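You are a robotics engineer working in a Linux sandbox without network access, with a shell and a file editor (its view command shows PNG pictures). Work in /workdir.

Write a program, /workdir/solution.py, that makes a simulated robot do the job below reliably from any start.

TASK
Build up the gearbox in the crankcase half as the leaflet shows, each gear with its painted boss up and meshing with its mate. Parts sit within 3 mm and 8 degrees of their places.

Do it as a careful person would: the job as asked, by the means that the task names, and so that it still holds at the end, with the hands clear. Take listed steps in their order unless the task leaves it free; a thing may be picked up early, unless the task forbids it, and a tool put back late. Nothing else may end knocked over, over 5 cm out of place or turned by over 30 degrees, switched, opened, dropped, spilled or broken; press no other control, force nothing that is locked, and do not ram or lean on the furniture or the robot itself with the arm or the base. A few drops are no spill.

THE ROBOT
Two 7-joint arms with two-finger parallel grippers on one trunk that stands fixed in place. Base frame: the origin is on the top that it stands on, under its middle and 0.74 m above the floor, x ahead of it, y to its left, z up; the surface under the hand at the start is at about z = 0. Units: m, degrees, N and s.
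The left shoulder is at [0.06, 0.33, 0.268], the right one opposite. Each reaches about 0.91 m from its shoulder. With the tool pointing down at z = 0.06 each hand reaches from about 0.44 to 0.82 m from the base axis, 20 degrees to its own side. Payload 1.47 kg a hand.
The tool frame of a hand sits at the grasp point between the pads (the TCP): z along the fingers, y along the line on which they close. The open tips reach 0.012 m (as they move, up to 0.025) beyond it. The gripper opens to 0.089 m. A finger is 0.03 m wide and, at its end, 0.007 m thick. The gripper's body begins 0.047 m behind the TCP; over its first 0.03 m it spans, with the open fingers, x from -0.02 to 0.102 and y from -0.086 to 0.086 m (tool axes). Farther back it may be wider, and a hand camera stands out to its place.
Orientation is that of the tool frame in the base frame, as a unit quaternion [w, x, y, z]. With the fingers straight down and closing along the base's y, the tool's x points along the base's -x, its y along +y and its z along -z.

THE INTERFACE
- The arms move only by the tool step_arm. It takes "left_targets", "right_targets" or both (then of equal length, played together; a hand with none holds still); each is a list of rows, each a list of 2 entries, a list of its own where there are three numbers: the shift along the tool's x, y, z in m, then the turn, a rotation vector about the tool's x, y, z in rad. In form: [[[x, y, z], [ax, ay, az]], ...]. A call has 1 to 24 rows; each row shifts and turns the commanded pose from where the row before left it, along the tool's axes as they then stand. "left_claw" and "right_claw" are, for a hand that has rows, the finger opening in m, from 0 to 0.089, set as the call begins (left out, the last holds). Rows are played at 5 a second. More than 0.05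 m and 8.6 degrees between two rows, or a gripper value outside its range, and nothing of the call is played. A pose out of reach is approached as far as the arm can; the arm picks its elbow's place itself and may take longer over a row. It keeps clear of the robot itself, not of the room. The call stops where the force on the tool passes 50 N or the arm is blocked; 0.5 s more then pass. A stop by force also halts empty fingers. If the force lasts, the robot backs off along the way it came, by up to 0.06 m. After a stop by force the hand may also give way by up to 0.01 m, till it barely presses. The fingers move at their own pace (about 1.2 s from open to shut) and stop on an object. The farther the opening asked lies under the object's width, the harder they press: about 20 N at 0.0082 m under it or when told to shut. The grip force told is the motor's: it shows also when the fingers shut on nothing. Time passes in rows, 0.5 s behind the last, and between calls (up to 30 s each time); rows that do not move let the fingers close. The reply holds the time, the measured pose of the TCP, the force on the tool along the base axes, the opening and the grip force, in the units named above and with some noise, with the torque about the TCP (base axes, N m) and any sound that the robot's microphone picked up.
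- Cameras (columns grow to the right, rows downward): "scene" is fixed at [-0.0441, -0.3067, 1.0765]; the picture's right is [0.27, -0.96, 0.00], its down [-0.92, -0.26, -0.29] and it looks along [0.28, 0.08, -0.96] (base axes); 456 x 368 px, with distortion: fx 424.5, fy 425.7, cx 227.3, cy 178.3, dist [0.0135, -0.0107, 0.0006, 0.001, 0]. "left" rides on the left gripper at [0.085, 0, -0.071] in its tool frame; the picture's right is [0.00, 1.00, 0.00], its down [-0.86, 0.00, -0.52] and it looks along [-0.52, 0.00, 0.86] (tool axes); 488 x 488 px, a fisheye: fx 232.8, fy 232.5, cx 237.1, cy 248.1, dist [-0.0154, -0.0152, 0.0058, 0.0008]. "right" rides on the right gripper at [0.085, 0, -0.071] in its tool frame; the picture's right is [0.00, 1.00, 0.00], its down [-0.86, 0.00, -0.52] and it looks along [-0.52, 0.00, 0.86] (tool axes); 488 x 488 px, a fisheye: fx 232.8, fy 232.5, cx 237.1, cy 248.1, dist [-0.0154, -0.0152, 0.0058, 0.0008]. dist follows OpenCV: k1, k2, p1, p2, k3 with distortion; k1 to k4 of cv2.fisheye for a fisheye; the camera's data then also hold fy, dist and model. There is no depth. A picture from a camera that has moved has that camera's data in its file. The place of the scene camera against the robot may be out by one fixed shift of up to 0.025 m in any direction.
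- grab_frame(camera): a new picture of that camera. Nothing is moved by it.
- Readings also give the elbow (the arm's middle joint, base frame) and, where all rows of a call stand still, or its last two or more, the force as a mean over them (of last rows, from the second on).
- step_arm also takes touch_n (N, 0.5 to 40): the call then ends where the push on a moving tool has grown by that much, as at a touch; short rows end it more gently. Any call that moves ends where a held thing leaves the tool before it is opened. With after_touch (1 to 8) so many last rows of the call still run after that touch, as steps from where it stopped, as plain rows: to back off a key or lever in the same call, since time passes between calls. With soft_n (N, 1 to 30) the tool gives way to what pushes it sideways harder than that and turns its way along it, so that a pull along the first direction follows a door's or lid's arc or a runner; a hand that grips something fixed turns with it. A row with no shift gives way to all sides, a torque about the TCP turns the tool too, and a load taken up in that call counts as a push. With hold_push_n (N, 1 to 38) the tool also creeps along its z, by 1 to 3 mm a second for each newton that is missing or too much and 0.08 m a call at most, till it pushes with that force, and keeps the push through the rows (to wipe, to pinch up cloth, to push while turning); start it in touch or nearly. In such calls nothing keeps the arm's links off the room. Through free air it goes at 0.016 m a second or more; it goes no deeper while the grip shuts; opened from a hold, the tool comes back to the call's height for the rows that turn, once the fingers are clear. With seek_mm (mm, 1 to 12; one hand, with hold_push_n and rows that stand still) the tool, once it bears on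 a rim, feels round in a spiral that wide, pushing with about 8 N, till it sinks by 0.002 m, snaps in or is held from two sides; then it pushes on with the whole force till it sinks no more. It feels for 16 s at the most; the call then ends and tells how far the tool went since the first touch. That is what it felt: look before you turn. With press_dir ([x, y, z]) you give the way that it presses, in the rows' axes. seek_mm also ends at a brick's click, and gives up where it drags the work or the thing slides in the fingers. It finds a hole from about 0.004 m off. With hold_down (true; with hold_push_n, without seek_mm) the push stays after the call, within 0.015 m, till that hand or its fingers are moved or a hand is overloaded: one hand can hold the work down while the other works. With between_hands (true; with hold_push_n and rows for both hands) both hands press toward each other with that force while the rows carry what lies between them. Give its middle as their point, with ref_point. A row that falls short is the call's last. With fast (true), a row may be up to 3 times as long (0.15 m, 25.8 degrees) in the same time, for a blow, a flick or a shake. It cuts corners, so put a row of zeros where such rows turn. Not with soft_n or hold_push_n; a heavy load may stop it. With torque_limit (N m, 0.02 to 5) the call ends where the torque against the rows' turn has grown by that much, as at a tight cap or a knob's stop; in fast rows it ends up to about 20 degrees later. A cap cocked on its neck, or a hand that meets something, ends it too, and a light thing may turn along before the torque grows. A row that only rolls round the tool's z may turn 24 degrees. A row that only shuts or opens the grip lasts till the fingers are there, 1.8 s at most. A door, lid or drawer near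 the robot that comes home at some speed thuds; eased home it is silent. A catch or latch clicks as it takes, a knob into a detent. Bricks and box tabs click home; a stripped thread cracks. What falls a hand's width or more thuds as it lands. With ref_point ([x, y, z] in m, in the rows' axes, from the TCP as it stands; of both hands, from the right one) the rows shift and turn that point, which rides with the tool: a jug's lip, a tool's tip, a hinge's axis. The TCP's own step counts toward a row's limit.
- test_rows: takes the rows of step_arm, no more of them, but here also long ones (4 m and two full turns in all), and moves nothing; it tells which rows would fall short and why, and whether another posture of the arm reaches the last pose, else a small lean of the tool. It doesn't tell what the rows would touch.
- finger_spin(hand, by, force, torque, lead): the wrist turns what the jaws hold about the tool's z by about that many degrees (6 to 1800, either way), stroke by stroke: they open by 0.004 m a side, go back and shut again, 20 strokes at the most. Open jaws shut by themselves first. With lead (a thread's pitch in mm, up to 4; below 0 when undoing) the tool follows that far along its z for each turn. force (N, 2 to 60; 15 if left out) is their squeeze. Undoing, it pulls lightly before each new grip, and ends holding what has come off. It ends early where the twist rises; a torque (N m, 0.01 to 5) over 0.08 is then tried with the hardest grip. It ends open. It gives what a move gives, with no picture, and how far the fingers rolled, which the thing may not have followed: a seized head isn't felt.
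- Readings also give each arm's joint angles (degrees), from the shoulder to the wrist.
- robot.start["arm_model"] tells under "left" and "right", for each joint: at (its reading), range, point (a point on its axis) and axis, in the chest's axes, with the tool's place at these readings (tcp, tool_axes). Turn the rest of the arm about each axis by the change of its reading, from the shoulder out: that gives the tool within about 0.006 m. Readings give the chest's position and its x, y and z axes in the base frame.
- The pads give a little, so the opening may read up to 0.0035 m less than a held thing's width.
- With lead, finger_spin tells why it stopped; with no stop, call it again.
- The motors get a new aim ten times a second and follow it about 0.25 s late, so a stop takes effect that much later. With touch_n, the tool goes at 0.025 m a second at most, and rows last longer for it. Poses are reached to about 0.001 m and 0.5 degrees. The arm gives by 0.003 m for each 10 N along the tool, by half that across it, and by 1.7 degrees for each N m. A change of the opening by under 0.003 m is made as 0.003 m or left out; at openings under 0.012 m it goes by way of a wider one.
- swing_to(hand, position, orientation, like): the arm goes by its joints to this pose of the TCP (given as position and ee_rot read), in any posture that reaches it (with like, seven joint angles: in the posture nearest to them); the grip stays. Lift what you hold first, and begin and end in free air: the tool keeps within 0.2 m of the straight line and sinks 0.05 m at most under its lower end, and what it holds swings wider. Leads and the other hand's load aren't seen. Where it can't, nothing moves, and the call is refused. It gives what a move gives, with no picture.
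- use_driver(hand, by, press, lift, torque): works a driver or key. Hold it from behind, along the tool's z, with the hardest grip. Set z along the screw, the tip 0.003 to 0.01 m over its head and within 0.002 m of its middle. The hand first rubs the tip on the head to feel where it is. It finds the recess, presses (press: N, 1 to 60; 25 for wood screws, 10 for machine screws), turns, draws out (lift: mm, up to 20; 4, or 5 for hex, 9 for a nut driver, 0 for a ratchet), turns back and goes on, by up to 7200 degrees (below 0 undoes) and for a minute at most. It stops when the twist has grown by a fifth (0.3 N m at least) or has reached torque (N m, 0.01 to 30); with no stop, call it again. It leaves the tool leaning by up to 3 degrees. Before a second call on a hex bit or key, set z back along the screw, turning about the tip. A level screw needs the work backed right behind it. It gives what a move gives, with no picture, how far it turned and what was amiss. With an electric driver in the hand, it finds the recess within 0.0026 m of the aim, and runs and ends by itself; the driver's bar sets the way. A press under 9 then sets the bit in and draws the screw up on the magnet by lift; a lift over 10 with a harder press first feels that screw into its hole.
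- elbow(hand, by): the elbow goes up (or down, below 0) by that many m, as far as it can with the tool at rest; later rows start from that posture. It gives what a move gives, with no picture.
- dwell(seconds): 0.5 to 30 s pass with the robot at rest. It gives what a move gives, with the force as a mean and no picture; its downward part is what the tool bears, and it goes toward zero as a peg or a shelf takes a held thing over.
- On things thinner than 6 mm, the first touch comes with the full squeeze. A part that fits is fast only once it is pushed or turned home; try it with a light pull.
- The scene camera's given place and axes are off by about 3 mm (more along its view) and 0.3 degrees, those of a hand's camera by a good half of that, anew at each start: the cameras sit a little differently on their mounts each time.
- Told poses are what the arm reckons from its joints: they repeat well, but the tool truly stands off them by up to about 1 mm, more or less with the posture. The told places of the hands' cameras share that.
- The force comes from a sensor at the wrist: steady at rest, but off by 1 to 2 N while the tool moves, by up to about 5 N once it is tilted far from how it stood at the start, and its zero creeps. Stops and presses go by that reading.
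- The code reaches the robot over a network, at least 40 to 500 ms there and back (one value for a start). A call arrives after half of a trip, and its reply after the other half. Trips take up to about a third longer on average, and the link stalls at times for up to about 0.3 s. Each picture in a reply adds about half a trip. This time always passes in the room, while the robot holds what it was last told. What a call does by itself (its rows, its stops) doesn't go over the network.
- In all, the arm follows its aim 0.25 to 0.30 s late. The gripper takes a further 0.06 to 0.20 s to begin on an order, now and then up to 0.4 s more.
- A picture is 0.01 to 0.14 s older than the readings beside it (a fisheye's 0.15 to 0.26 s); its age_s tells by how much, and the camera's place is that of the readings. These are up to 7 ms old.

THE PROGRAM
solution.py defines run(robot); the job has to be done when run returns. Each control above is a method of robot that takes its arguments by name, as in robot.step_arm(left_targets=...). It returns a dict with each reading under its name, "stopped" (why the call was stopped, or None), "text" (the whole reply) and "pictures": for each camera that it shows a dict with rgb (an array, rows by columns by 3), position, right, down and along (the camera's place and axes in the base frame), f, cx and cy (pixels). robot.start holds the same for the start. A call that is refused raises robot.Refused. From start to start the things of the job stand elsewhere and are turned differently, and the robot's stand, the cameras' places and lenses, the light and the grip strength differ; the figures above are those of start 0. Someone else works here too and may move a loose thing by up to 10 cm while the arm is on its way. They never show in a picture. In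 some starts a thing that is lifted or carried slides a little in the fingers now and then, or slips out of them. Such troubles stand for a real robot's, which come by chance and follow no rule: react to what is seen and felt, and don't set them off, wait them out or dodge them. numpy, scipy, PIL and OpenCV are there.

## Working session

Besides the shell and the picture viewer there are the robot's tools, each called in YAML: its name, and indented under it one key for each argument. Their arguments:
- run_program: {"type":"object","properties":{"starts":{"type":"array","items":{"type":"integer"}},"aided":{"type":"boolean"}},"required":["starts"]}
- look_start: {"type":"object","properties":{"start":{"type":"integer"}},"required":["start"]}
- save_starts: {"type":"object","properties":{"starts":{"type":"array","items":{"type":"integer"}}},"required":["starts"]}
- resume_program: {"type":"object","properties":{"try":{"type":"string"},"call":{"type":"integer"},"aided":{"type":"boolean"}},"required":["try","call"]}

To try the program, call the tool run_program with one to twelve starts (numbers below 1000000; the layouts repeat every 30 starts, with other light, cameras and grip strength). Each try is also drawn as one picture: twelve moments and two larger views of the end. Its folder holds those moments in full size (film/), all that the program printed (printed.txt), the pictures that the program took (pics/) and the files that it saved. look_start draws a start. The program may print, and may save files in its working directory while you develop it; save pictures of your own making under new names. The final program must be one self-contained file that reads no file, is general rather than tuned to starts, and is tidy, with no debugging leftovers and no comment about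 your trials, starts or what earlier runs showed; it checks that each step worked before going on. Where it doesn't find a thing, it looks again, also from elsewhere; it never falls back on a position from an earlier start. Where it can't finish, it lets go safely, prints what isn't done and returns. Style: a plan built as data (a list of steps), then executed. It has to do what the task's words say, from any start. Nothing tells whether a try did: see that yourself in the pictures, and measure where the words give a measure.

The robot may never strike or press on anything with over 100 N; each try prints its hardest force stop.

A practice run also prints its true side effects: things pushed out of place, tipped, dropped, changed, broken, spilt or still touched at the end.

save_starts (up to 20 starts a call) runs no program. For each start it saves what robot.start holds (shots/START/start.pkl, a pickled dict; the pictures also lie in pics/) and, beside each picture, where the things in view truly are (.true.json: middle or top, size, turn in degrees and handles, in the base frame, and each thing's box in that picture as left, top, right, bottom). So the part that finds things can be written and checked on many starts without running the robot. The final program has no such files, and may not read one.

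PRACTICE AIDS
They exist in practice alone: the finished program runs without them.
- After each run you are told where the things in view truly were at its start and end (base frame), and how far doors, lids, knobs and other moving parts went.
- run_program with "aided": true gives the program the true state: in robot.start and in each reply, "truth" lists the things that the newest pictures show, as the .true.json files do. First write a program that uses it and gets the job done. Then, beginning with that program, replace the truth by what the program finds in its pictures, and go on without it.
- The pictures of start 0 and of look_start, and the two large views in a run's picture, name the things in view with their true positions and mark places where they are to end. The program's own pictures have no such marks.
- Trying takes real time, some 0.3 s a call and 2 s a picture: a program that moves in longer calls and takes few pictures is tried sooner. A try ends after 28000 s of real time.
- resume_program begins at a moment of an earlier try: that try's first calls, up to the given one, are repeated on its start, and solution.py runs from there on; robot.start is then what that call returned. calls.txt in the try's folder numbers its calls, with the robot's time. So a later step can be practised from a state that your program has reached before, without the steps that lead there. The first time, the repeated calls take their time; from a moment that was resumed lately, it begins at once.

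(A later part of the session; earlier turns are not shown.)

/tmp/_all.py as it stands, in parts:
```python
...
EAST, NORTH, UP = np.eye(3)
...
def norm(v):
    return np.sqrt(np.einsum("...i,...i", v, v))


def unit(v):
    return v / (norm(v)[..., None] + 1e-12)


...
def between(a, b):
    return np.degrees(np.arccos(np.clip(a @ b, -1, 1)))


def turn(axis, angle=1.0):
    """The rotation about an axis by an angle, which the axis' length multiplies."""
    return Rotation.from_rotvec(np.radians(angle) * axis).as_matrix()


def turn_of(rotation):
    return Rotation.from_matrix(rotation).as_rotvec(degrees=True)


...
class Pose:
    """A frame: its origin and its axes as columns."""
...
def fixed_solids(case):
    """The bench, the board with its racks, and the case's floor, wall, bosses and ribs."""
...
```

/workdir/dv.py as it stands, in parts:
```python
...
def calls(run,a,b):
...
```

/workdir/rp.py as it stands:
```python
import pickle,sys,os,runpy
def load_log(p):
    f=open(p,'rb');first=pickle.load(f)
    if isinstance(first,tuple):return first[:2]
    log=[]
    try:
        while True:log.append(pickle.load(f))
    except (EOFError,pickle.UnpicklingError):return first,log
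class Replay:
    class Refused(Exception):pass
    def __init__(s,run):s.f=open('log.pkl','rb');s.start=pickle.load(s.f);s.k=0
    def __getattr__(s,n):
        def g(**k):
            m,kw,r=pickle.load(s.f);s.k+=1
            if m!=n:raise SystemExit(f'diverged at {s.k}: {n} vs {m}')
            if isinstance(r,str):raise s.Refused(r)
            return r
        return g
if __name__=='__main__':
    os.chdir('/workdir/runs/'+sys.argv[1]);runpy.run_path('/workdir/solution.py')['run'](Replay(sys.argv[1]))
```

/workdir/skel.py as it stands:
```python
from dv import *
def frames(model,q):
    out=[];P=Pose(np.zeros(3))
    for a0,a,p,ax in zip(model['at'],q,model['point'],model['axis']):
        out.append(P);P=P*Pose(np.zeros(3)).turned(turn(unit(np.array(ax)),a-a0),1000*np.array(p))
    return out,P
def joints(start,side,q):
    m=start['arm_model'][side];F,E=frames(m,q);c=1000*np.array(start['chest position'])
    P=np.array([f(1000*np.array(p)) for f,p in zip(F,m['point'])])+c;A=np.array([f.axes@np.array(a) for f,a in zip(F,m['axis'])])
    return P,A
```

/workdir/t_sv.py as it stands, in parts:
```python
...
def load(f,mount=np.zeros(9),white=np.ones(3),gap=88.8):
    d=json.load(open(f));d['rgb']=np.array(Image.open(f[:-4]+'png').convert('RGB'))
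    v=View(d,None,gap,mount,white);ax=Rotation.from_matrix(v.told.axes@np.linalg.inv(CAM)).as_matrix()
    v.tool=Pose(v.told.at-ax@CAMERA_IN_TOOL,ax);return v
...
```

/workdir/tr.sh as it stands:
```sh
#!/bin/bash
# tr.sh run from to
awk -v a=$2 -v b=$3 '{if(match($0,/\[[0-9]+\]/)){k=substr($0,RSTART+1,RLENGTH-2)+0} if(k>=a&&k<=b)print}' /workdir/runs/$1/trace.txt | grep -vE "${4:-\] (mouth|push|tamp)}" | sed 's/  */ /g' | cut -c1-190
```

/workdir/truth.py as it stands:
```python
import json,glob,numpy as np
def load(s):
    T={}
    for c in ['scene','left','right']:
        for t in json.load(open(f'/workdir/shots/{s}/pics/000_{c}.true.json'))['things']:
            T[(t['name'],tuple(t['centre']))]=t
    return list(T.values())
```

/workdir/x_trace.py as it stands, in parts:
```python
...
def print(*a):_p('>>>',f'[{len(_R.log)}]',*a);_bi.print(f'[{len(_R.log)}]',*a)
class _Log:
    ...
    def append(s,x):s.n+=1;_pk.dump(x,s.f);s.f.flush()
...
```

```bash
cd /workdir && export OMP_NUM_THREADS=1 OPENBLAS_NUM_THREADS=1; cat > _a.py <<'E'
from skel import *
D=pickle.load(open('joints.pkl','rb'))
rows=[]
for run,(start,R,case) in D.items():
    case=Pose(*case);sol=fixed_solids(case)
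    for k,n,r in R:
        for side in('left','right'):
            q=r[side+'_joint angles'];P,A=joints(start,side,q)
            w,x,y,z=r[side+'_ee_rot'];ax=Rotation.from_quat([x,y,z,w]).as_matrix()
            knee=P[5]+A[4]*((P[3]-P[5])@A[4])
            rows.append((run,k,side,q,P,knee,between(ax[:,2],-UP),1000*np.array(r[side+'_position']),1000*np.array(r[side+'_elbow'])))
pickle.dump(rows,open('/tmp/rows.pkl','wb'))
print(len(rows))
r=rows[100];print(r[4],r[5],r[7],r[8])
low=lambda r:min(r[4][3][2],r[5][2],r[4][5][2])
seen=set()
for r in sorted(rows,key=low):
    if (r[0],r[2]) in seen:continue
    seen.add((r[0],r[2]))
    print(r[0],r[1],r[2],np.round(r[3]).astype(int),'elbow',r[4][3].round(),'knee',r[5][2].round(),'j6',r[4][5].round(),'lean',round(r[6]),'tcp',r[7].round())
    if len(seen)>24:break
E
time python _a.py
```

```text
45744
[[  60.    330.1   268.1 ]
 [  60.    330.1   268.1 ]
 [-132.96  523.05  375.  ]
 [ -97.53  538.8   410.46]
 [ 211.95  542.42  576.27]
 [ 211.95  542.42  576.27]
 [ 287.32  530.26  479.57]] [-107.63  593.62  464.27] [287.8 529.7 329.4] [-97.1 538.9 410.1]
029_start37 506 left [111  51 -19 158  51 -95  30] elbow [-15.  83. 416.] knee 382.0 j6 [ 83. 153.  86.] lean 90 tcp [232. -47. 151.]
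025_start7 488 left [-69 -51 160 158  50 -95  30] elbow [-17.  83. 416.] knee 382.0 j6 [ 84. 154.  87.] lean 90 tcp [230. -49. 152.]
025_start4 180 right [  9 -47 138 154 -24  67 158] elbow [-183. -333.  440.] knee 426.0 j6 [-121. -172.  134.] lean 90 tcp [ 124. -133.   62.]
027_start7 485 left [  54   37   34  165 -141  117  176] elbow [160. 140. 474.] knee 452.0 j6 [ 38. 155. 145.] lean 91 tcp [208. -25.  73.]
030_start52 432 right [  64   57  -55  143  102  134 -175] elbow [ 214. -113.  401.] knee 397.0 j6 [ 366. -303.  148.] lean 91 tcp [308. -62.  75.]
027_start10 557 left [ 74  66  48  97 -83 138 166] elbow [101.  48. 354.] knee 379.0 j6 [-112. -146.  154.] lean 90 tcp [131. -96.  81.]
028_start23 525 left [ 68  44  26 116 -86 111 160] elbow [127. 101. 446.] knee 475.0 j6 [  52. -108.  174.] lean 91 tcp [298. -70. 107.]
028_start16 452 left [103  40 -14 118 -88  80 156] elbow [ 22. 107. 461.] knee 492.0 j6 [  55. -101.  180.] lean 89 tcp [ 297. -149.  106.]
027_start16 463 left [  72   40   14  118 -104   93  156] elbow [120. 111. 461.] knee 491.0 j6 [ 101. -100.  181.] lean 89 tcp [ 343. -151.  108.]
029_start37 452 right [  36   26  -31  154   94  102 -175] elbow [ 210. -253.  513.] knee 519.0 j6 [ 322. -314.  186.] lean 89 tcp [308. -68. 108.]
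030_start59 506 right [ -47   25   20  149   65   84 -169] elbow [ 188. -441.  513.] knee 523.0 j6 [ 318. -456.  187.] lean 89 tcp [ 352. -213.  106.]
030_start42 143 right [ 132  -62 -107  167 -161   35   73] elbow [ 276. -492.  393.] knee 381.0 j6 [ 211. -203.  204.] lean 48 tcp [184.  -3.  44.]
030_start45 387 right [ 138 -101  -90  155   16  -25  -62] elbow [ 310. -482.  214.] knee 207.0 j6 [ 249. -140.  263.] lean 90 tcp [320. 106. 235.]
029_start31 406 right [ 35  34  26 122 -18   0 -12] elbow [ 213. -194.  484.] knee 518.0 j6 [280.  30. 222.] lean 30 tcp [319. 215.  46.]
029_start32 412 left [  42  -59 -100  171 -109   29   24] elbow [-95. 540. 412.] knee 406.0 j6 [190. 457. 223.] lean 30 tcp [355. 372.  44.]
025_start2 361 left [  43  -55 -100  170 -108   25   26] elbow [-84. 534. 430.] knee 428.0 j6 [191. 459. 225.] lean 30 tcp [354. 373.  45.]
030_start62 422 left [  46  -44 -100  169 -110   15   31] elbow [-50. 517. 472.] knee 474.0 j6 [196. 467. 226.] lean 30 tcp [354. 373.  44.]
033_start123 321 right [  71   31    4  115 -107   23  129] elbow [ 120. -145.  493.] knee 537.0 j6 [183. 106. 254.] lean 45 tcp [243. 246.  46.]
033_start140 78 left [ 87 -96 -70 179 -64  99 -94] elbow [ 95. 626. 256.] knee 282.0 j6 [191. 294. 320.] lean 6 tcp [169. 228.  72.]
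027_start6 636 right [  77  -21  -87  165   47   32 -141] elbow [  87. -443.  542.] knee 563.0 j6 [ 274. -363.  256.] lean 45 tcp [ 323. -231.   40.]
025_start7 412 right [ 24   7 -13 153 -16   6  30] elbow [ 144. -305.  553.] knee 579.0 j6 [ 333. -276.  258.] lean 15 tcp [ 463. -243.   37.]
027_start18 363 left [ 63 -15   7 178 -61  53 159] elbow [ 43. 348. 565.] knee 587.0 j6 [111. 188. 260.] lean 49 tcp [240. 247.  43.]
027_start7 438 right [ 16   7  -6 152 -22   7  36] elbow [ 145. -311.  553.] knee 581.0 j6 [ 337. -280.  261.] lean 15 tcp [ 463. -242.   38.]
028_start24 436 right [  44   11  -24  146   91   44 -146] elbow [ 150. -271.  546.] knee 576.0 j6 [ 350. -217.  262.] lean 45 tcp [399. -90.  44.]
025_start3 340 right [ 62  24   7 124 -75  16  95] elbow [ 134. -179.  514.] knee 555.0 j6 [214.  55. 264.] lean 30 tcp [249. 189.  46.]
real	0m15.558s
user	0m14.996s
sys	0m0.181s
```

```bash
cd /workdir && export OMP_NUM_THREADS=1 OPENBLAS_NUM_THREADS=1; ./tr.sh 029_start37 470 560; python -c "
from dv import *
calls('029_start37',492,522)" | cut -c1-260
```

```text
 [474] held [ 0.3 0.2 -0.9] tilt 0.1 sc 0.62 
 [477] down left 7.1 F [ 0.9 0.7 -0.6] xy [ 0.5 -0.1]
 [484] seat rise -1 sc 0.52 at0 0.52 share 0.72 
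== [487] carry t895 dowel seat left cost 9.8 grip w10,12.5,90,-4.1,180 at [-192. -173. 5.] lean 0 tilt 90 twist -92>46
 [492] inspect [0.4 2.5 0. ] tilt 90.0 score 0.78 0.76 was 0.65 
 [495] closed gap 9.6 force 28.1 off [ 0.1 -0.1 1. ]
 test: left hand would fall short: row 3, 4 (row 3: the arm would meet the robot's body; short by 0.024 m and 0.0 degrees; another posture of the arm reaches the last pose)
>>> [506] near dowel: the left arm falls short
 test: left hand would fall short: row 7, 8, 12, 13, 14, 15, 16, 17 (row 7: the arm would meet the robot's body; short by 0.004 m and 4.0 degrees; another posture of the arm reaches the last
 test: left hand would fall short: row 7, 8, 9, 12, 13, 14, 15, 16, 17 (row 7: the arm would meet the robot's body; short by 0.004 m and 5.0 degrees; another posture of the arm reaches the l
 [515] held [-0. 0.2 -1.8] tilt 0.1 sc 0.65 
== [521] carry t962 dowel seat left cost 9.8 grip w10,12.5,90,-4.1,180 at [-192. -173. 5.] lean 0 tilt 90 twist -92>46
 [525] inspect [0.1 0.1 0. ] tilt 90.0 score 0.79 0.76 was 0.65 
 [528] closed gap 9.6 force 28.1 off [ 0.1 -0.8 1.5]
 [533] held [-0.3 -0. -0.1] tilt 0.3 sc 0.75 
 [536] down left 7.3 F [1. 0.2 0. ] xy [-0.2 -0.4]
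 ! 538 stopped in row 6 (left hand): it sank and bears again, or is held from two sides; the commanded pose is now th
 [538] seek left -0.2 F [0.7 0.4 1.2] xy [0.1 0.8]
 [544] seat rise 0 sc 0.56 at0 0.56 share 0.72 
== [548] carry t1022 oil strainer seat right cost 2.1 grip w44,25.0,0,15.0,0 at [-126. -227. 29.] lean 0 tilt 0 twist -48>-61
 [552] inspect [ 0.1 -0.1 0. ] tilt 0.0 score 0.86 0.85 was 0.80 true d[ 0.2 -0.5 0. ] t0
 [555] closed gap 44.2 force 27.5 off [ 0.5 -1. -0.7]
 [559] held [ 0.2 0.1 -0.9] tilt 0.5 sc 0.83 true d[-0. 0.1 0.4] t0
492 grab_frame 
493 l 1 t907 [ 110.6 -123.7   42.3] lean 0 side -179 F [ 0.2 -0.2  0. ] M [ 0.02  0.   -0.02] gap 19.2 J [ 59  17  24 131 -13  34 -86]  
494 l 12 t910 [ 110.3 -124.2   25. ] lean 0 side -179 F [-0.1 -0.1  0.2] M [ 0.01 -0.03 -0.02] gap 19.2 J [ 60  20  23 131 -15  31 -84] {'touch_n': 4} 
495 l 3 t912 [ 110.3 -124.3   25.1] lean 0 side -179 F [-0.1 -0.1  0.4] M [ 0.03 -0.04 -0.03] gap 9.6 J [ 60  20  23 131 -15  31 -84] {'left_claw': 0.0} 
496 l 5 t914 [ 110.3 -123.8   49.9] lean 0 side -179 F [-0.1 -0.2 -0.4] M [ 0.03 -0.04 -0.03] gap 9.6 J [ 59  16  25 131 -12  34 -86] {'touch_n': 10} 
497 test_rows every row is in reach
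498 l 24 t919 [ 222.5 -103.2  204.9] lean 64 side -84 F [ 0.3 -0.2 -0.3] M [-0.01 -0.01 -0.05] gap 9.6 J [ -5 -58  79 163 -24 -28  41]  
499 l 13 t923 [230.8 -48.  163.7] lean 90 side -45 F [ 0.8  0.3 -0.1] M [ 0.   -0.03 -0.15] gap 9.6 J [-43 -58 142 162  54 -78  44]   left hand out of reach, approached as far as the arm can: row 10 (row 10: the arm would meet the robot's body; short by 0.019 
500 elbow 
501 test_rows left hand would fall short: row 3, 4 (row 3: the arm would meet the robot's body; short by 0.024 m and 0.0 degrees; another posture of the arm reaches the last pose)
502 l 6 t925 [231.4 -47.9 225.5] lean 90 side -45 F [0.9 0.3 0.4] M [ 0.03  0.01 -0.15] gap 9.6 J [-36 -42 130 167  48 -76  32]   left hand out of reach, approached as far as the arm can: row 2 (row 2: the arm would meet the robot's body; short by 0.011 m and 
503 swing_to 
504 test_rows every row is in reach
505 l 24 t935 [346.  -22.4 238. ] lean 66 side -23 F [0.7 0.2 0. ] M [ 0.    0.02 -0.11] gap 9.6 J [ 61  -7   0 168  21 -48  14]  
506 l 13 t938 [231.7 -47.1 151.3] lean 90 side -45 F [ 1.   0.3 -0.3] M [-0.01 -0.04 -0.16] gap 9.6 J [111  51 -19 158  51 -95  30]   left hand out of reach, approached as far as the arm can: row 10 (row 10: the arm would meet the robot's body; short by 0.006 
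507 test_rows left hand would fall short: row 7, 8, 12, 13, 14, 15, 16, 17 (row 7: the arm would meet the robot's body; short by 0.004 m and 4.0 degrees; another posture of the arm reaches the last pose)
508 elbow 
509 test_rows left hand would fall short: row 7, 8, 9, 12, 13, 14, 15, 16, 17 (row 7: the arm would meet the robot's body; short by 0.004 m and 5.0 degrees; another posture of the arm reaches the last pose)
510 l 6 t941 [231.  -48.4 379.8] lean 90 side -45 F [1.  0.2 0. ] M [ 0.   -0.02 -0.16] gap 9.6 J [127 -14 -29 161  56 -77 -30]  
511 swing_to 
512 test_rows every row is in reach
513 l 24 t951 [336.1  19.5 239.7] lean 0 side -114 F [-0.1 -0.3  0. ] M [ 0.03 -0.02 -0.04] gap 9.6 J [ 63 -11 -14 126  -3  64 -64]  
514 l 15 t954 [ 109.  -127.2   54.7] lean 0 side -176 F [ 0.1 -0.3  0. ] M [ 0.03 -0.01 -0.02] gap 9.6 J [ 85  14  -1 131   1  34 -93]  
515 grab_frame 
516 l 1 t956 [ 109.8 -128.2   55.2] lean 0 side -176 F [-0.1 -0.3  0. ] M [ 0.04 -0.03 -0.03] gap 9.6 J [ 85  15  -1 130   0  35 -92]  
517 l 6 t957 [ 109.3 -127.1   27.4] lean 0 side -176 F [-1.3  0.   0.3] M [ 0.04  0.01 -0.01] gap 9.6 J [ 84  18   0 131   1  31 -93] {'touch_n': 4} 
518 l 6 t959 [ 109.2 -128.    25. ] lean 0 side -176 F [-2.5 -0.4  0.5] M [ 0.05  0.05 -0.03] gap 9.6 J [ 84  19  -1 130   0  31 -92] {'touch_n': 2} stopped in row 5 (left hand): the force on the tool changed 
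519 l 3 t960 [ 110.2 -127.4   25. ] lean 0 side -176 F [ 0.2 -0.3  0.3] M [ 0.03 -0.01 -0.03] gap 18.2 J [ 84  19  -1 131   0  31 -92] {'left_claw': 0.019} 
520 l 4 t962 [ 110.  -127.3   56.7] lean 0 side -176 F [ 0.2 -0.4  0. ] M [ 0.05  0.   -0.03] gap 18.2 J [ 84  14   0 130   0  35 -92]  
521 test_rows every row is in reach
522 l 17 t970 [121.1 -86.9 174.7] lean 0 side -96 F [ 0.  -0.4 -0.1] M [ 0.05 -0.02 -0.02] gap 18.2 J [ 78  -6   4 132   0  53 -14]  
```

```bash
cd /workdir && grep -h "^==" runs/0{25,27,28,29,30,33}_*/trace.txt -H | awk '{for(i=1;i<=NF;i++){if($i=="lean")l=$(i+1); if($i=="tilt")t=$(i+1); if($i=="grip")g=$(i+1)} split(g,a,","); if(l>=58||(a[3]>=60&&a[3]<=120&&t>60&&$0!~/ASIDE/))print}' | sed 's/runs\///;s/\/trace.txt:==//;s/  */ /g' | cut -c1-170
```

```text
025_start2 [354] carry t787 kick start spindle seat left cost 5.5 grip w14,54.0,60,4.0,0 at [ 20. 315. 26.] lean 30 tilt 90 twist -43>-94
025_start7 [384] carry t804 kick start spindle seat left cost 6.9 grip w14,54.0,60,4.0,180 at [ -8. 172. 26.] lean 30 tilt 90 twist 15>93
025_start7 [476] carry t1054 dowel seat left cost 9.7 grip w10,12.5,90,-4.1,180 at [-191. -163. 5.] lean 0 tilt 90 twist -97>47
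027_start10 [338] carry t736 blue main gear seat right cost 4.0 grip w24,9.3,0,6.0,180 at [ 2. -125. 236.] lean 90 tilt 90 twist -35>-6
027_start10 [536] carry t1183 kick start spindle seat left cost 6.3 grip w14,54.0,90,-10.0,180 at [ 24. 283. 26.] lean 0 tilt 90 twist 28>97
027_start16 [447] carry t908 kick start spindle seat left cost 5.8 grip w14,54.0,90,-10.0,180 at [211. 287. 14.] lean 0 tilt 90 twist 14>80
027_start29 [396] carry t719 kick start spindle seat right cost 5.4 grip w14,54.0,60,4.0,0 at [ 5. 268. 26.] lean 30 tilt 90 twist -73>-40
027_start7 [458] carry t852 dowel seat left cost 9.8 grip w10,12.5,90,-4.1,180 at [-191. -172. 5.] lean 0 tilt 90 twist -97>46
028_start16 [409] carry t783 kick start spindle seat left cost 5.8 grip w14,54.0,90,-10.0,180 at [210. 287. 14.] lean 0 tilt 90 twist 14>80
028_start16 [430] carry t827 kick start spindle seat left cost 6.2 grip w14,54.0,90,-10.0,180 at [243. 293. 14.] lean 0 tilt 90 twist 17>80
028_start23 [507] carry t1018 kick start spindle seat left cost 5.7 grip w14,54.0,90,-10.0,180 at [216. 318. 14.] lean 0 tilt 90 twist -2>99
029_start31 [399] carry t748 shift drum seat right cost 4.3 grip w34,42.0,60,1.0,0 at [ 0. 239. 29.] lean 30 tilt 90 twist 23>-70
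029_start32 [405] carry t751 kick start spindle seat left cost 5.6 grip w14,54.0,60,4.0,0 at [ 20. 316. 26.] lean 30 tilt 90 twist -40>-94
029_start34 [376] carry t742 shift drum seat right cost 4.9 grip w34,42.0,60,1.0,0 at [-129. 134. 29.] lean 30 tilt 90 twist 117>-64
029_start37 [435] carry t797 kick start spindle seat right cost 7.3 grip w14,54.0,90,-10.0,180 at [-130. -77. 26.] lean 10 tilt 90 twist -58>92
029_start37 [487] carry t895 dowel seat left cost 9.8 grip w10,12.5,90,-4.1,180 at [-192. -173. 5.] lean 0 tilt 90 twist -92>46
029_start37 [521] carry t962 dowel seat left cost 9.8 grip w10,12.5,90,-4.1,180 at [-192. -173. 5.] lean 0 tilt 90 twist -92>46
029_start39 [389] carry t900 kick start spindle seat right cost 5.3 grip w14,54.0,60,4.0,0 at [ 3. 223. 26.] lean 30 tilt 90 twist -87>-40
030_start45 [394] carry t777 yellow lay gear seat left cost 4.7 grip w24,9.3,20,2.0,180 at [-49. 84. 235.] lean 70 tilt 90 twist 76>-10
030_start52 [411] carry t893 dowel seat right cost 8.7 grip w10,12.5,90,-4.1,180 at [ 140. -333. 5.] lean 0 tilt 90 twist -17>94
030_start59 [485] carry t886 kick start spindle seat right cost 8.2 grip w14,54.0,90,-10.0,180 at [ 28. 333. 26.] lean 10 tilt 90 twist 94>102
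030_start62 [416] carry t760 kick start spindle seat left cost 5.6 grip w14,54.0,60,4.0,0 at [ 20. 315. 26.] lean 30 tilt 90 twist -42>-94
030_start69 [249] carry t536 red main gear seat right cost 2.7 grip w24,9.8,0,6.0,180 at [-48. -75. 238.] lean 62 tilt 62 twist 8>-7
030_start69 [501] carry t996 kick start spindle seat right cost 5.3 grip w14,54.0,60,4.0,0 at [ 5. 223. 26.] lean 30 tilt 90 twist -87>-40
```

```bash
cd /workdir && export OMP_NUM_THREADS=1 OPENBLAS_NUM_THREADS=1; cat > _a.py <<'E'
from skel import *
import os
out=[]
for f in sorted(glob.glob('runs/0[23]*/log.pkl')):
    run=f.split('/')[1]
    if run<'027':continue
    start,log=load_log(f);prev=start;st={a:b for a,b in start.items() if a in('arm_model','chest position')}
    for k,(n,kw,r) in enumerate(log):
        if isinstance(r,dict) and 'left_joint angles' in r:
            if n=='step_arm' and not r['stopped'] and 'hold_push_n' not in kw:
                s=next(x for x in('left','right') if x+'_targets' in kw)
                q0,q1=np.array(prev[s+'_joint angles']),np.array(r[s+'_joint angles'])
                if abs(q0-q1).max()>25:out.append((run,k+1,st,s,q0,q1,np.array(kw[s+'_targets']),'out of reach' in r['text']))
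            prev=r
pickle.dump(out,open('/tmp/moves.pkl','wb'));print(len(out),sum(o[-1] for o in out))
E
python _a.py
cat > _b.py <<'E'
from skel import *
M=pickle.load(open('/tmp/moves.pkl','rb'))
def fk(m,q):
    F,E=frames(m,q)
    P=np.array([f(1000*np.array(p)) for f,p in zip(F,m['point'])]);A=np.array([f.axes@np.array(a) for f,a in zip(F,m['axis'])])
    return P,A,E*Pose(1000*np.array(m['tcp']),np.array(m['tool_axes']).T)
def emu(m,q,rows,sub=3):
    goal=fk(m,q)[2];q=q.copy()
    for sh,rv in rows:
        nxt=goal*Pose(1000*sh,turn(np.degrees(rv)))
        for t in np.arange(1,sub+1)/sub:
            g=Pose(goal.at+t*(nxt.at-goal.at),goal.axes@turn(np.degrees(rv)*t))
            P,A,T=fk(m,q);J=np.vstack([np.cross(A,T.at-P).T/1000,A.T])
            e=np.concatenate([(g.at-T.at)/1000,np.radians(turn_of(g.axes@T.axes.T))])
            q+=np.degrees(J.T@np.linalg.solve(J@J.T+1e-5*np.eye(6),e))
        goal=nxt
    return q
if __name__=='__main__':
    E=[];rng=np.random.default_rng(0)
    for i in rng.permutation(len(M))[:400]:
        run,k,st,s,q0,q1,rows,short=M[i];m=st['arm_model'][s]
        q=emu(m,q0,rows);a,b=fk(m,q)[0],fk(m,q1)[0];E.append((norm(a[3]-b[3]),norm(a[5]-b[5]),short))
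        if E[-1][0]>100:print(run,k,s,short,q0.round(),q1.round(),q.round())
    E=np.array(E);print(np.percentile(E[:,:2],[50,75,90,97,99],axis=0))
E
time python _b.py
```

```text
6003 11
030_start69 550 right False [ 45. -41.   1. 181.   0.  55.  -2.] [ 73. -44. -43. 181. -36.  57.  22.] [ 45. -38.   1. 183.   0.  50.  -2.]
027_start18 360 left False [ 21. -55.   2. 167.   2.  68. -23.] [ 70. -30.   6. 180. -47.  59. 146.] [ 28. -64.  90. 180.  39.  53.  91.]
[[ 1.39  1.18]
 [ 2.42  1.72]
 [ 3.44  2.29]
 [ 5.53  3.38]
 [11.25  4.29]]
real	0m8.678s
user	0m8.618s
sys	0m0.044s
```

```bash
cd /workdir && export OMP_NUM_THREADS=1 OPENBLAS_NUM_THREADS=1; grep -h -i -E "joint|leant|blocked" runs/03[6-9]_start157/printed.txt runs/04*_start157/printed.txt | cut -c1-260 | head -50; cat > _a.py <<'E'
from skel import *
rows=pickle.load(open('/tmp/rows.pkl','rb'))
def seg(a,b,n=12):return a+np.linspace(0,1,n)[:,None]*(b-a)
out=[]
for r in rows:
    P,K=r[4],r[5];pts=np.concatenate([seg(P[3],K,3),seg(K,P[5]),seg(P[5],P[6],3)])
    pole=np.hypot(pts[:,0]+10+.21*(pts[:,2]-100),pts[:,1]).min()
    sg=1 if r[2]=='left' else -1
    col=lambda y:np.hypot(np.hypot(pts[:,0]-60,pts[:,1]-y),np.maximum(pts[:,2]-300,0)).min()
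    out.append((pole,col(sg*330),col(-sg*330)))
out=np.array(out)
for j,n in enumerate(('pole','own','other')):
    print(n);seen=set()
    for i in np.argsort(out[:,j]):
        r=rows[i]
        if (r[0],r[2]) in seen:continue
        seen.add((r[0],r[2]));print(' ',round(out[i,j]),r[0],r[1],r[2],np.round(r[3]).astype(int),'j6',r[4][5].round(),'lean',round(r[6]),'tcp',r[7].round())
        if len(seen)>9:break
E
python _a.py
```

```text
dict_keys(['stopped', 'text', 'time_s', 'left_position', 'left_ee_rot', 'left_contact_force', 'left_moment', 'left_finger_gap', 'left_finger_force', 'left_joint angles', 'left_elbow', 'left hand out of reach, approached as far as the arm can', 'right_position'
    ["left hand out of reach, approached as far as the arm can: row 1 (row 1: the arm would meet the robot's body; short by 0.028 m and 2.0 degrees)", "left joints allow a turn about the tool's z of: [320.0, -20.0]", 'hardest press of base, trunk or arm so far
    ["left hand out of reach, approached as far as the arm can: row 1 (row 1: the arm would meet the robot's body; short by 0.036 m and 0.0 degrees)", "left joints allow a turn about the tool's z of: [320.0, -20.0]", 'hardest press of base, trunk or arm so far
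    ["left joints allow a turn about the tool's z of: [310.0, -30.0]", 'hardest press of base, trunk or arm so far: 72 N', 'stops so far: 16']
    ["left joints allow a turn about the tool's z of: [310.0, -40.0]", 'hardest press of base, trunk or arm so far: 72 N', 'stops so far: 16']
    ["left joints allow a turn about the tool's z of: [300.0, -70.0]", 'hardest press of base, trunk or arm so far: 72 N', 'stops so far: 16']
    ["left joints allow a turn about the tool's z of: [290.0, -50.0]", 'hardest press of base, trunk or arm so far: 72 N', 'stops so far: 16']
    ["left joints allow a turn about the tool's z of: [290.0, -60.0]", 'hardest press of base, trunk or arm so far: 72 N', 'stops so far: 16']
    ["left joints allow a turn about the tool's z of: [280.0, -70.0]", 'hardest press of base, trunk or arm so far: 72 N', 'stops so far: 16']
    ["left joints allow a turn about the tool's z of: [270.0, -80.0]", 'hardest press of base, trunk or arm so far: 72 N', 'stops so far: 16']
    ["left joints allow a turn about the tool's z of: [260.0, -90.0]", 'hardest press of base, trunk or arm so far: 72 N', 'stops so far: 16']
    ["left joints allow a turn about the tool's z of: [250.0, -100.0]", 'hardest press of base, trunk or arm so far: 72 N', 'stops so far: 16']
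    ["left joints allow a turn about the tool's z of: [240.0, -110.0]", 'hardest press of base, trunk or arm so far: 72 N', 'stops so far: 16']
    ["left joints allow a turn about the tool's z of: [240.0, -120.0]", 'hardest press of base, trunk or arm so far: 72 N', 'stops so far: 16']
    ["left joints allow a turn about the tool's z of: [240.0, -150.0]", 'hardest press of base, trunk or arm so far: 72 N', 'stops so far: 16']
    ["left joints allow a turn about the tool's z of: [250.0, -150.0]", 'hardest press of base, trunk or arm so far: 72 N', 'stops so far: 16']
['left_position: [0.2281, -0.047, 0.1152]', 'left_joint angles: [34.1, 25.2, 48.8, 167.2, -146.1, 104.2, 167.0]', 'left_elbow: [0.1671, 0.21, 0.5182]', 'hardest press of base, trunk or arm so far: 72 N']
['left_position: [0.1263, -0.0994, 0.1753]', 'left_joint angles: [63.4, -3.0, 17.7, 129.3, 1.1, 53.8, -1.0]', 'left_elbow: [0.0611, 0.2919, 0.563]', 'hardest press of base, trunk or arm so far: 72 N', 'stops so far: 16']
['left_position: [0.2889, 0.5297, 0.3297]', 'left_joint angles: [0.5, -41.0, -28.5, 130.3, -18.3, 87.1, 19.1]', 'left_elbow: [-0.0969, 0.357, 0.5192]']
['time_s: 960.3', 'right_position: [0.2501, -0.0809, 0.087]', 'right_ee_rot: [-0.59, 0.363, 0.606, 0.391]', 'right_contact_force: [-0.6, -0.4, -0.1]', 'right_mean force: [0.37, -0.34, 1.82]', 'right_moment: [0.03, 0.0, -0.07]', 'right_finger_gap: 0.0096', 'rig
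pole
  29 029_start37 455 right [ 133   76 -114  134   72   98  -99] j6 [246. -55. 432.] lean 8 tcp [320. -26. 186.]
  32 030_start52 456 right [129  59 -83 118  65  70  16] j6 [238.  66. 332.] lean 1 tcp [312.  90.  85.]
  54 025_start7 488 left [-69 -51 160 158  50 -95  30] j6 [ 84. 154.  87.] lean 90 tcp [230. -49. 152.]
  54 029_start37 506 left [111  51 -19 158  51 -95  30] j6 [ 83. 153.  86.] lean 90 tcp [232. -47. 151.]
  69 027_start10 559 left [ 43  26  74 117 -73 131 145] j6 [-57. -77. 407.] lean 82 tcp [182. -51. 313.]
  70 027_start18 387 left [ 139   66 -112  166   63   72  -45] j6 [225. 219. 332.] lean 0 tcp [292. 255.  84.]
  98 028_start16 452 left [103  40 -14 118 -88  80 156] j6 [  55. -101.  180.] lean 89 tcp [ 297. -149.  106.]
  100 033_start138 88 left [ 66  11  24 144 -10  27  51] j6 [ 64.   6. 275.] lean 0 tcp [ 53. -69.  28.]
  102 030_start48 77 left [ 53  13  36 143 -17  28  54] j6 [ 69.   4. 275.] lean 0 tcp [ 53. -70.  28.]
  103 028_start10 56 left [ 86  12   6 137 -46  41 -49] j6 [ 50. -26. 291.] lean 27 tcp [116. -89.  49.]
own
  98 030_start69 570 right [ 11 -55   6 181   7  53  11] j6 [ 167. -295.  338.] lean 0 tcp [ 243. -280.   91.]
  99 033_start140 443 right [ 11 -54   7 181   7  53  11] j6 [ 168. -294.  338.] lean 0 tcp [ 243. -280.   91.]
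  99 028_start20 444 right [ 12 -54   6 181   6  53  12] j6 [ 168. -295.  338.] lean 0 tcp [ 243. -280.   91.]
  100 027_start29 465 right [ 21 -54  -9 181 -10  54  21] j6 [ 172. -308.  338.] lean 0 tcp [ 242. -280.   91.]
  100 033_start129 568 right [ 25 -55 -15 181 -15  54  25] j6 [ 173. -312.  338.] lean 0 tcp [ 241. -280.   91.]
  100 027_start11 447 right [  7 -55  11 181  12  54   7] j6 [ 168. -291.  338.] lean 0 tcp [ 243. -282.   92.]
  100 028_start16 530 right [ 12 -54   6 181   6  53  12] j6 [ 169. -295.  338.] lean 0 tcp [ 243. -280.   91.]
  100 030_start59 557 right [  5 -56  16 181  16  55   5] j6 [ 165. -286.  338.] lean 0 tcp [ 242. -281.   92.]
  100 029_start41 441 right [  6 -55  14 181  14  55   6] j6 [ 166. -288.  339.] lean 0 tcp [ 242. -280.   92.]
  100 029_start39 492 right [ 20 -54  -7 181  -8  53  21] j6 [ 173. -306.  338.] lean 0 tcp [ 244. -280.   91.]
other
  184 028_start25 412 left [ 55  52  30  73 -26  62  12] j6 [ 239. -228.  311.] lean 0 tcp [ 243. -305.   65.]
  189 029_start33 452 left [ 68  18  15 118 -30  54  34] j6 [123. -97. 344.] lean 20 tcp [ 188. -139.   98.]
  190 027_start10 558 left [ 59  39  61 106 -82 138 145] j6 [ -79. -128.  357.] lean 88 tcp [ 167. -102.  285.]
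  190 033_start123 322 right [  71   31    4  115 -106   23  128] j6 [184. 106. 255.] lean 45 tcp [243. 247.  47.]
  192 027_start12 242 right [ 50  54  37  72 -33  65  18] j6 [250. 227. 320.] lean 0 tcp [251. 302.  73.]
  198 029_start31 321 right [ 54  43  24  89 -20  53 -10] j6 [238. 184. 302.] lean 0 tcp [246. 259.  55.]
  199 033_start121 291 right [ 53  41  25  89 -20  54 -11] j6 [238. 182. 315.] lean 0 tcp [246. 259.  68.]
  203 025_start1 398 right [ 50  43  28  92 -24  50 -19] j6 [242. 173. 286.] lean 0 tcp [247. 249.  40.]
  207 029_start37 516 left [ 85  15  -1 130   0  35 -92] j6 [100. -53. 302.] lean 0 tcp [ 110. -128.   55.]
  210 027_start7 469 left [ 86  14  -2 131   1  35 -98] j6 [100. -50. 304.] lean 0 tcp [ 108. -126.   58.]
```

```bash
cd /workdir && export OMP_NUM_THREADS=1 OPENBLAS_NUM_THREADS=1; cat > _a.py <<'E'
from skel import *
rows=pickle.load(open('/tmp/rows.pkl','rb'))
for r in rows:
    if (r[0],r[1],r[2]) in (('029_start37',455,'right'),('030_start52',456,'right'),('025_start7',488,'left'),('027_start18',387,'left')):print(r[0],r[4].round(),r[5].round())
E
python _a.py; grep -h "time_s: 960.3" runs/04*_start157/printed.txt | cut -c1-1500; python -c "
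from dv import *
calls('029_start37',448,460)" | cut -c1-330
```

```text
025_start7 [[ 60. 330. 268.]
 [ 60. 330. 268.]
 [-22. 119. 454.]
 [-17.  83. 416.]
 [ 84. 154.  87.]
 [ 84. 154.  87.]
 [125.  58. 152.]] [-17.  13. 382.]
027_start18 [[  60.  330.  268.]
 [  60.  330.  268.]
 [-142.  154.  387.]
 [-104.  123.  406.]
 [ 225.  219.  332.]
 [ 225.  219.  332.]
 [ 292.  255.  234.]] [-62.  67. 439.]
029_start37 [[  60. -330.  268.]
 [  60. -330.  268.]
 [-134. -122.  340.]
 [ -95.  -93.  360.]
 [ 246.  -55.  432.]
 [ 246.  -55.  432.]
 [ 321.  -47.  334.]] [-93. -24. 395.]
030_start52 [[  60. -330.  268.]
 [  60. -330.  268.]
 [ -99. -135.  418.]
 [ -60. -100.  413.]
 [ 238.   66.  332.]
 [ 238.   66.  332.]
 [ 311.   89.  235.]] [-71. -30. 445.]
['time_s: 960.3', 'right_position: [0.2501, -0.0809, 0.087]', 'right_ee_rot: [-0.59, 0.363, 0.606, 0.391]', 'right_contact_force: [-0.6, -0.4, -0.1]', 'right_mean force: [0.37, -0.34, 1.82]', 'right_moment: [0.03, 0.0, -0.07]', 'right_finger_gap: 0.0096', 'right_finger_force: 27.1', 'right_joint angles: [87.7, -100.7, -126.3, 151.6, -31.7, 50.8, -101.1]', 'right_elbow: [0.0908, -0.6137, 0.1831]', "right joints allow a turn about the tool's z of: [350.0, -80.0]", 'the right tool went since the first touch: [-0.0001, 0.0, 0.0002]', 'the right forearm leant on something, up to 58 N', 'hardest press of base, trunk or arm so far: 58 N', 'stops so far: 3', 'stopped in row 6 (right hand): the arm was blocked (forearm on something outside); the commanded pose is now the measured one']
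448 grab_frame 
449 r 1 t823 [308.6 -68.2 154.5] lean 89 side 95 F [ 1.2 -2.3 -0.1] M [-0.24 -0.04  0.15] gap 13.4 J [  37   12  -34  157   90   95 -166]  
450 r 5 t825 [308.3 -68.9 131.6] lean 89 side 95 F [ 1.1 -2.   0. ] M [-0.26 -0.03  0.14] gap 13.4 J [  36   18  -32  156   92   98 -171] {'touch_n': 4} 
451 r 7 t827 [308.4 -68.  108.6] lean 89 side 95 F [ 0.6 -1.9  2. ] M [-0.17 -0.01  0.12] gap 13.4 J [  37   25  -32  154   94  102 -175] {'touch_n': 3} stopped in row 7 (right hand): the force on the tool changed
452 r 6 t829 [308.5 -68.2 108.5] lean 89 side 95 F [ 0.  -3.4  7.8] M [-0.12  0.07  0.15] gap 13.4 J [  36   26  -31  154   94  102 -175] {'hold_push_n': 8} 
453 r 3 t831 [308.5 -68.1 108.4] lean 89 side 95 F [ 0.9 -2.2  1.4] M [-0.21 -0.03  0.12] gap 22.7 J [  36   26  -31  154   94  102 -175] {'right_claw': 0.0228} 
454 r 5 t832 [ 313.1 -114.4  107.1] lean 89 side 95 F [ 1.  -1.8  1.4] M [-0.2  -0.03  0.13] gap 22.7 J [  65   56  -66  152  100  138 -175]  
455 r 24 t837 [320.1 -25.5 186.5] lean 8 side 95 F [ 0.4  0.2 -0.1] M [-0.02  0.06  0.01] gap 22.7 J [ 133   76 -114  134   72   98  -99]   right hand out of reach, approached as far as the arm can: row 20 (row 20: the arm would meet the robot's body; short by 0.006 m and 3.0 degrees)
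456 elbow 
457 r 6 t840 [304.6 -28.3 186.7] lean 0 side 95 F [ 0.3  0.6 -0.2] M [-0.09  0.05  0.  ] gap 22.7 J [ 165   27 -119  136   28   61  -66]  
458 grab_frame 
459 elbow 
460 test_rows every row is in reach
```

View /workdir/runs/035_start157/film.png

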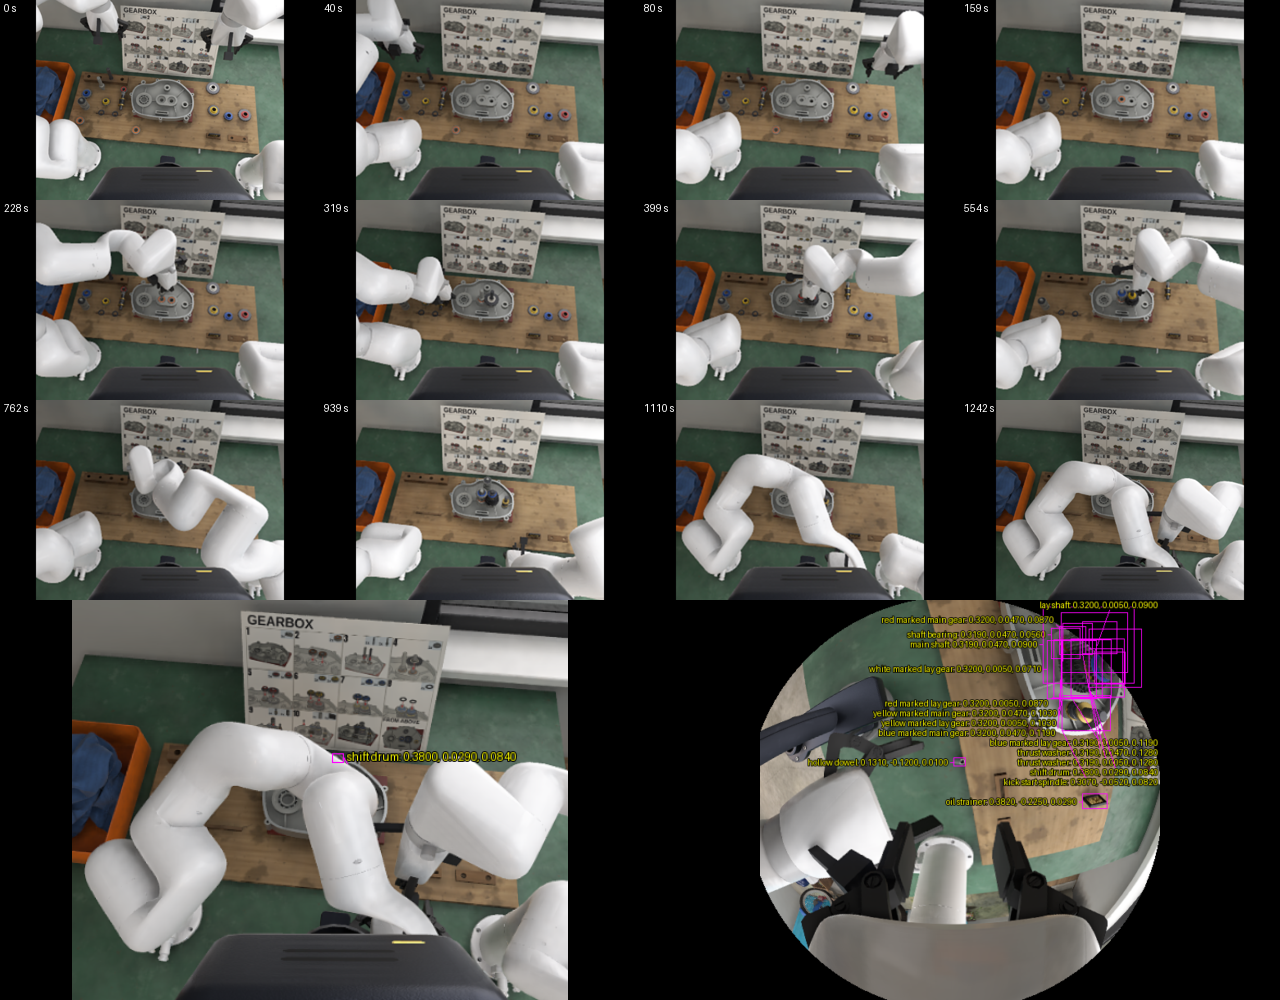

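```bash
cd /workdir && export OMP_NUM_THREADS=1 OPENBLAS_NUM_THREADS=1; cat > _a.py <<'E'
from skel import *
D=pickle.load(open('joints.pkl','rb'));start=D['029_start37'][0]
P,A=joints(start,'right',[87.7, -100.7, -126.3, 151.6, -31.7, 50.8, -101.1]);print(P.round(),A)
rows=pickle.load(open('/tmp/rows.pkl','rb'))
def seg(a,b,n=12):return a+np.linspace(0,1,n)[:,None]*(b-a)
out=[]
for r in rows:
    P,K=r[4],r[5];m=P[5]+unit(K-P[5])*220;pts=np.concatenate([seg(P[2],P[3],3),seg(P[3],m,5),seg(m,P[5])])
    pole=np.hypot(pts[:,0]+10+.21*(pts[:,2]-100),pts[:,1]).min()
    out.append((pole,np.hypot(pts[:,0],pts[:,1]).min()))
out=np.array(out)
for j,n in enumerate(('pole','upright')):
    print(n);seen=set()
    for i in np.argsort(out[:,j]):
        r=rows[i]
        if (r[0],r[2]) in seen:continue
        seen.add((r[0],r[2]));print(' ',round(out[i,j]),r[0],r[1],r[2],np.round(r[3]).astype(int),'elbow',r[4][3].round(),'j6',r[4][5].round(),'lean',round(r[6]),'tcp',r[7].round())
        if len(seen)>7:break
E
python _a.py; cat > _a.py <<'E'
import pickle
M=pickle.load(open('/tmp/moves.pkl','rb'))
for m in M:
    if m[-1]:print(m[0],m[1],m[3],m[4].round(),m[5].round())
E
python _a.py
```

```text
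[[  60. -330.  268.]
 [  60. -330.  268.]
 [  48. -618.  214.]
 [  91. -614.  183.]
 [ 288. -336.   98.]
 [ 288. -336.   98.]
 [ 315. -216.   87.]] [[ 0.    0.    1.  ]
 [-1.    0.04  0.  ]
 [-0.04 -0.98 -0.19]
 [ 0.59 -0.17  0.79]
 [ 0.42  0.9  -0.11]
 [ 0.13  0.06  0.99]
 [-0.43  0.9   0.  ]]
pole
  68 027_start10 559 left [ 43  26  74 117 -73 131 145] elbow [130. 196. 525.] j6 [-57. -77. 407.] lean 82 tcp [182. -51. 313.]
  74 029_start37 455 right [ 133   76 -114  134   72   98  -99] elbow [-95. -93. 360.] j6 [246. -55. 432.] lean 8 tcp [320. -26. 186.]
  80 030_start52 456 right [129  59 -83 118  65  70  16] elbow [ -60. -100.  413.] j6 [238.  66. 332.] lean 1 tcp [312.  90.  85.]
  91 029_start37 506 left [111  51 -19 158  51 -95  30] elbow [-15.  83. 416.] j6 [ 83. 153.  86.] lean 90 tcp [232. -47. 151.]
  92 025_start7 488 left [-69 -51 160 158  50 -95  30] elbow [-17.  83. 416.] j6 [ 84. 154.  87.] lean 90 tcp [230. -49. 152.]
  98 028_start16 452 left [103  40 -14 118 -88  80 156] elbow [ 22. 107. 461.] j6 [  55. -101.  180.] lean 89 tcp [ 297. -149.  106.]
  103 028_start10 56 left [ 86  12   6 137 -46  41 -49] elbow [ 63. 218. 544.] j6 [ 50. -26. 291.] lean 27 tcp [116. -89.  49.]
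  104 029_start40 55 left [ 85  12   7 136 -44  41 -51] elbow [ 63. 216. 543.] j6 [ 49. -29. 292.] lean 26 tcp [116. -89.  50.]
upright
  11 027_start10 559 left [ 43  26  74 117 -73 131 145] elbow [130. 196. 525.] j6 [-57. -77. 407.] lean 82 tcp [182. -51. 313.]
  26 030_start52 456 right [129  59 -83 118  65  70  16] elbow [ -60. -100.  413.] j6 [238.  66. 332.] lean 1 tcp [312.  90.  85.]
  32 028_start16 452 left [103  40 -14 118 -88  80 156] elbow [ 22. 107. 461.] j6 [  55. -101.  180.] lean 89 tcp [ 297. -149.  106.]
  39 025_start7 401 left [-23 -27 108 138 -50  48 132] elbow [-56. 227. 522.] j6 [ 62. -19. 300.] lean 60 tcp [255. -59. 134.]
  41 028_start10 62 left [ 83  -6  10 132 -30  57 -67] elbow [ 54. 306. 565.] j6 [ 40. -14. 421.] lean 26 tcp [124. -90. 189.]
  45 029_start37 455 right [ 133   76 -114  134   72   98  -99] elbow [-95. -93. 360.] j6 [246. -55. 432.] lean 8 tcp [320. -26. 186.]
  50 029_start40 53 left [ 85  10   7 136 -40  43 -55] elbow [ 62. 225. 547.] j6 [ 48. -29. 305.] lean 25 tcp [113. -90.  63.]
  60 033_start138 84 left [ 65   5  25 144  -4  31  45] elbow [ 71. 253. 555.] j6 [ 59.   9. 304.] lean 0 tcp [ 53. -69.  57.]
027_start10 558 left [ 74.  66.  48.  97. -83. 138. 166.] [ 59.  39.  61. 106. -82. 138. 145.]
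027_start10 560 left [ 43.  26.  74. 117. -73. 131. 145.] [ 37.  53.  93. 117. -82. 154. 156.]
027_start7 486 left [  54.   37.   34.  165. -141.  117.  176.] [  31.   13.   60.  170. -135.   92.  175.]
028_start23 86 right [ 48.  -2.  38. 121.   2.  61. 113.] [ 48.  -4.  37. 122.   3.  61.  86.]
028_start28 69 left [ 49.   4.   4. 132.  -0.  44. -31.] [ 74. -35.  13. 156.   8.  58. -68.]
029_start33 446 left [ 72.   6.  -0. 119.   0.  55. -77.] [ 89.  17.  -8. 119. -23.  51.  28.]
029_start37 455 right [  65.   56.  -66.  152.  100.  138. -175.] [ 133.   76. -114.  134.   72.   98.  -99.]
029_start37 499 left [ -5. -58.  79. 163. -24. -28.  41.] [-43. -58. 142. 162.  54. -78.  44.]
029_start37 506 left [ 61.  -7.   0. 168.  21. -48.  14.] [111.  51. -19. 158.  51. -95.  30.]
030_start45 43 right [ 45.  -4.  14. 123.   1.  61. -34.] [ 52.   3.  21. 115.  -2.  62. -73.]
033_start138 72 left [ 64. -15.  19. 134.   5.  60. -68.] [ 59.  -6.  26. 124.   6.  71. -11.]
```

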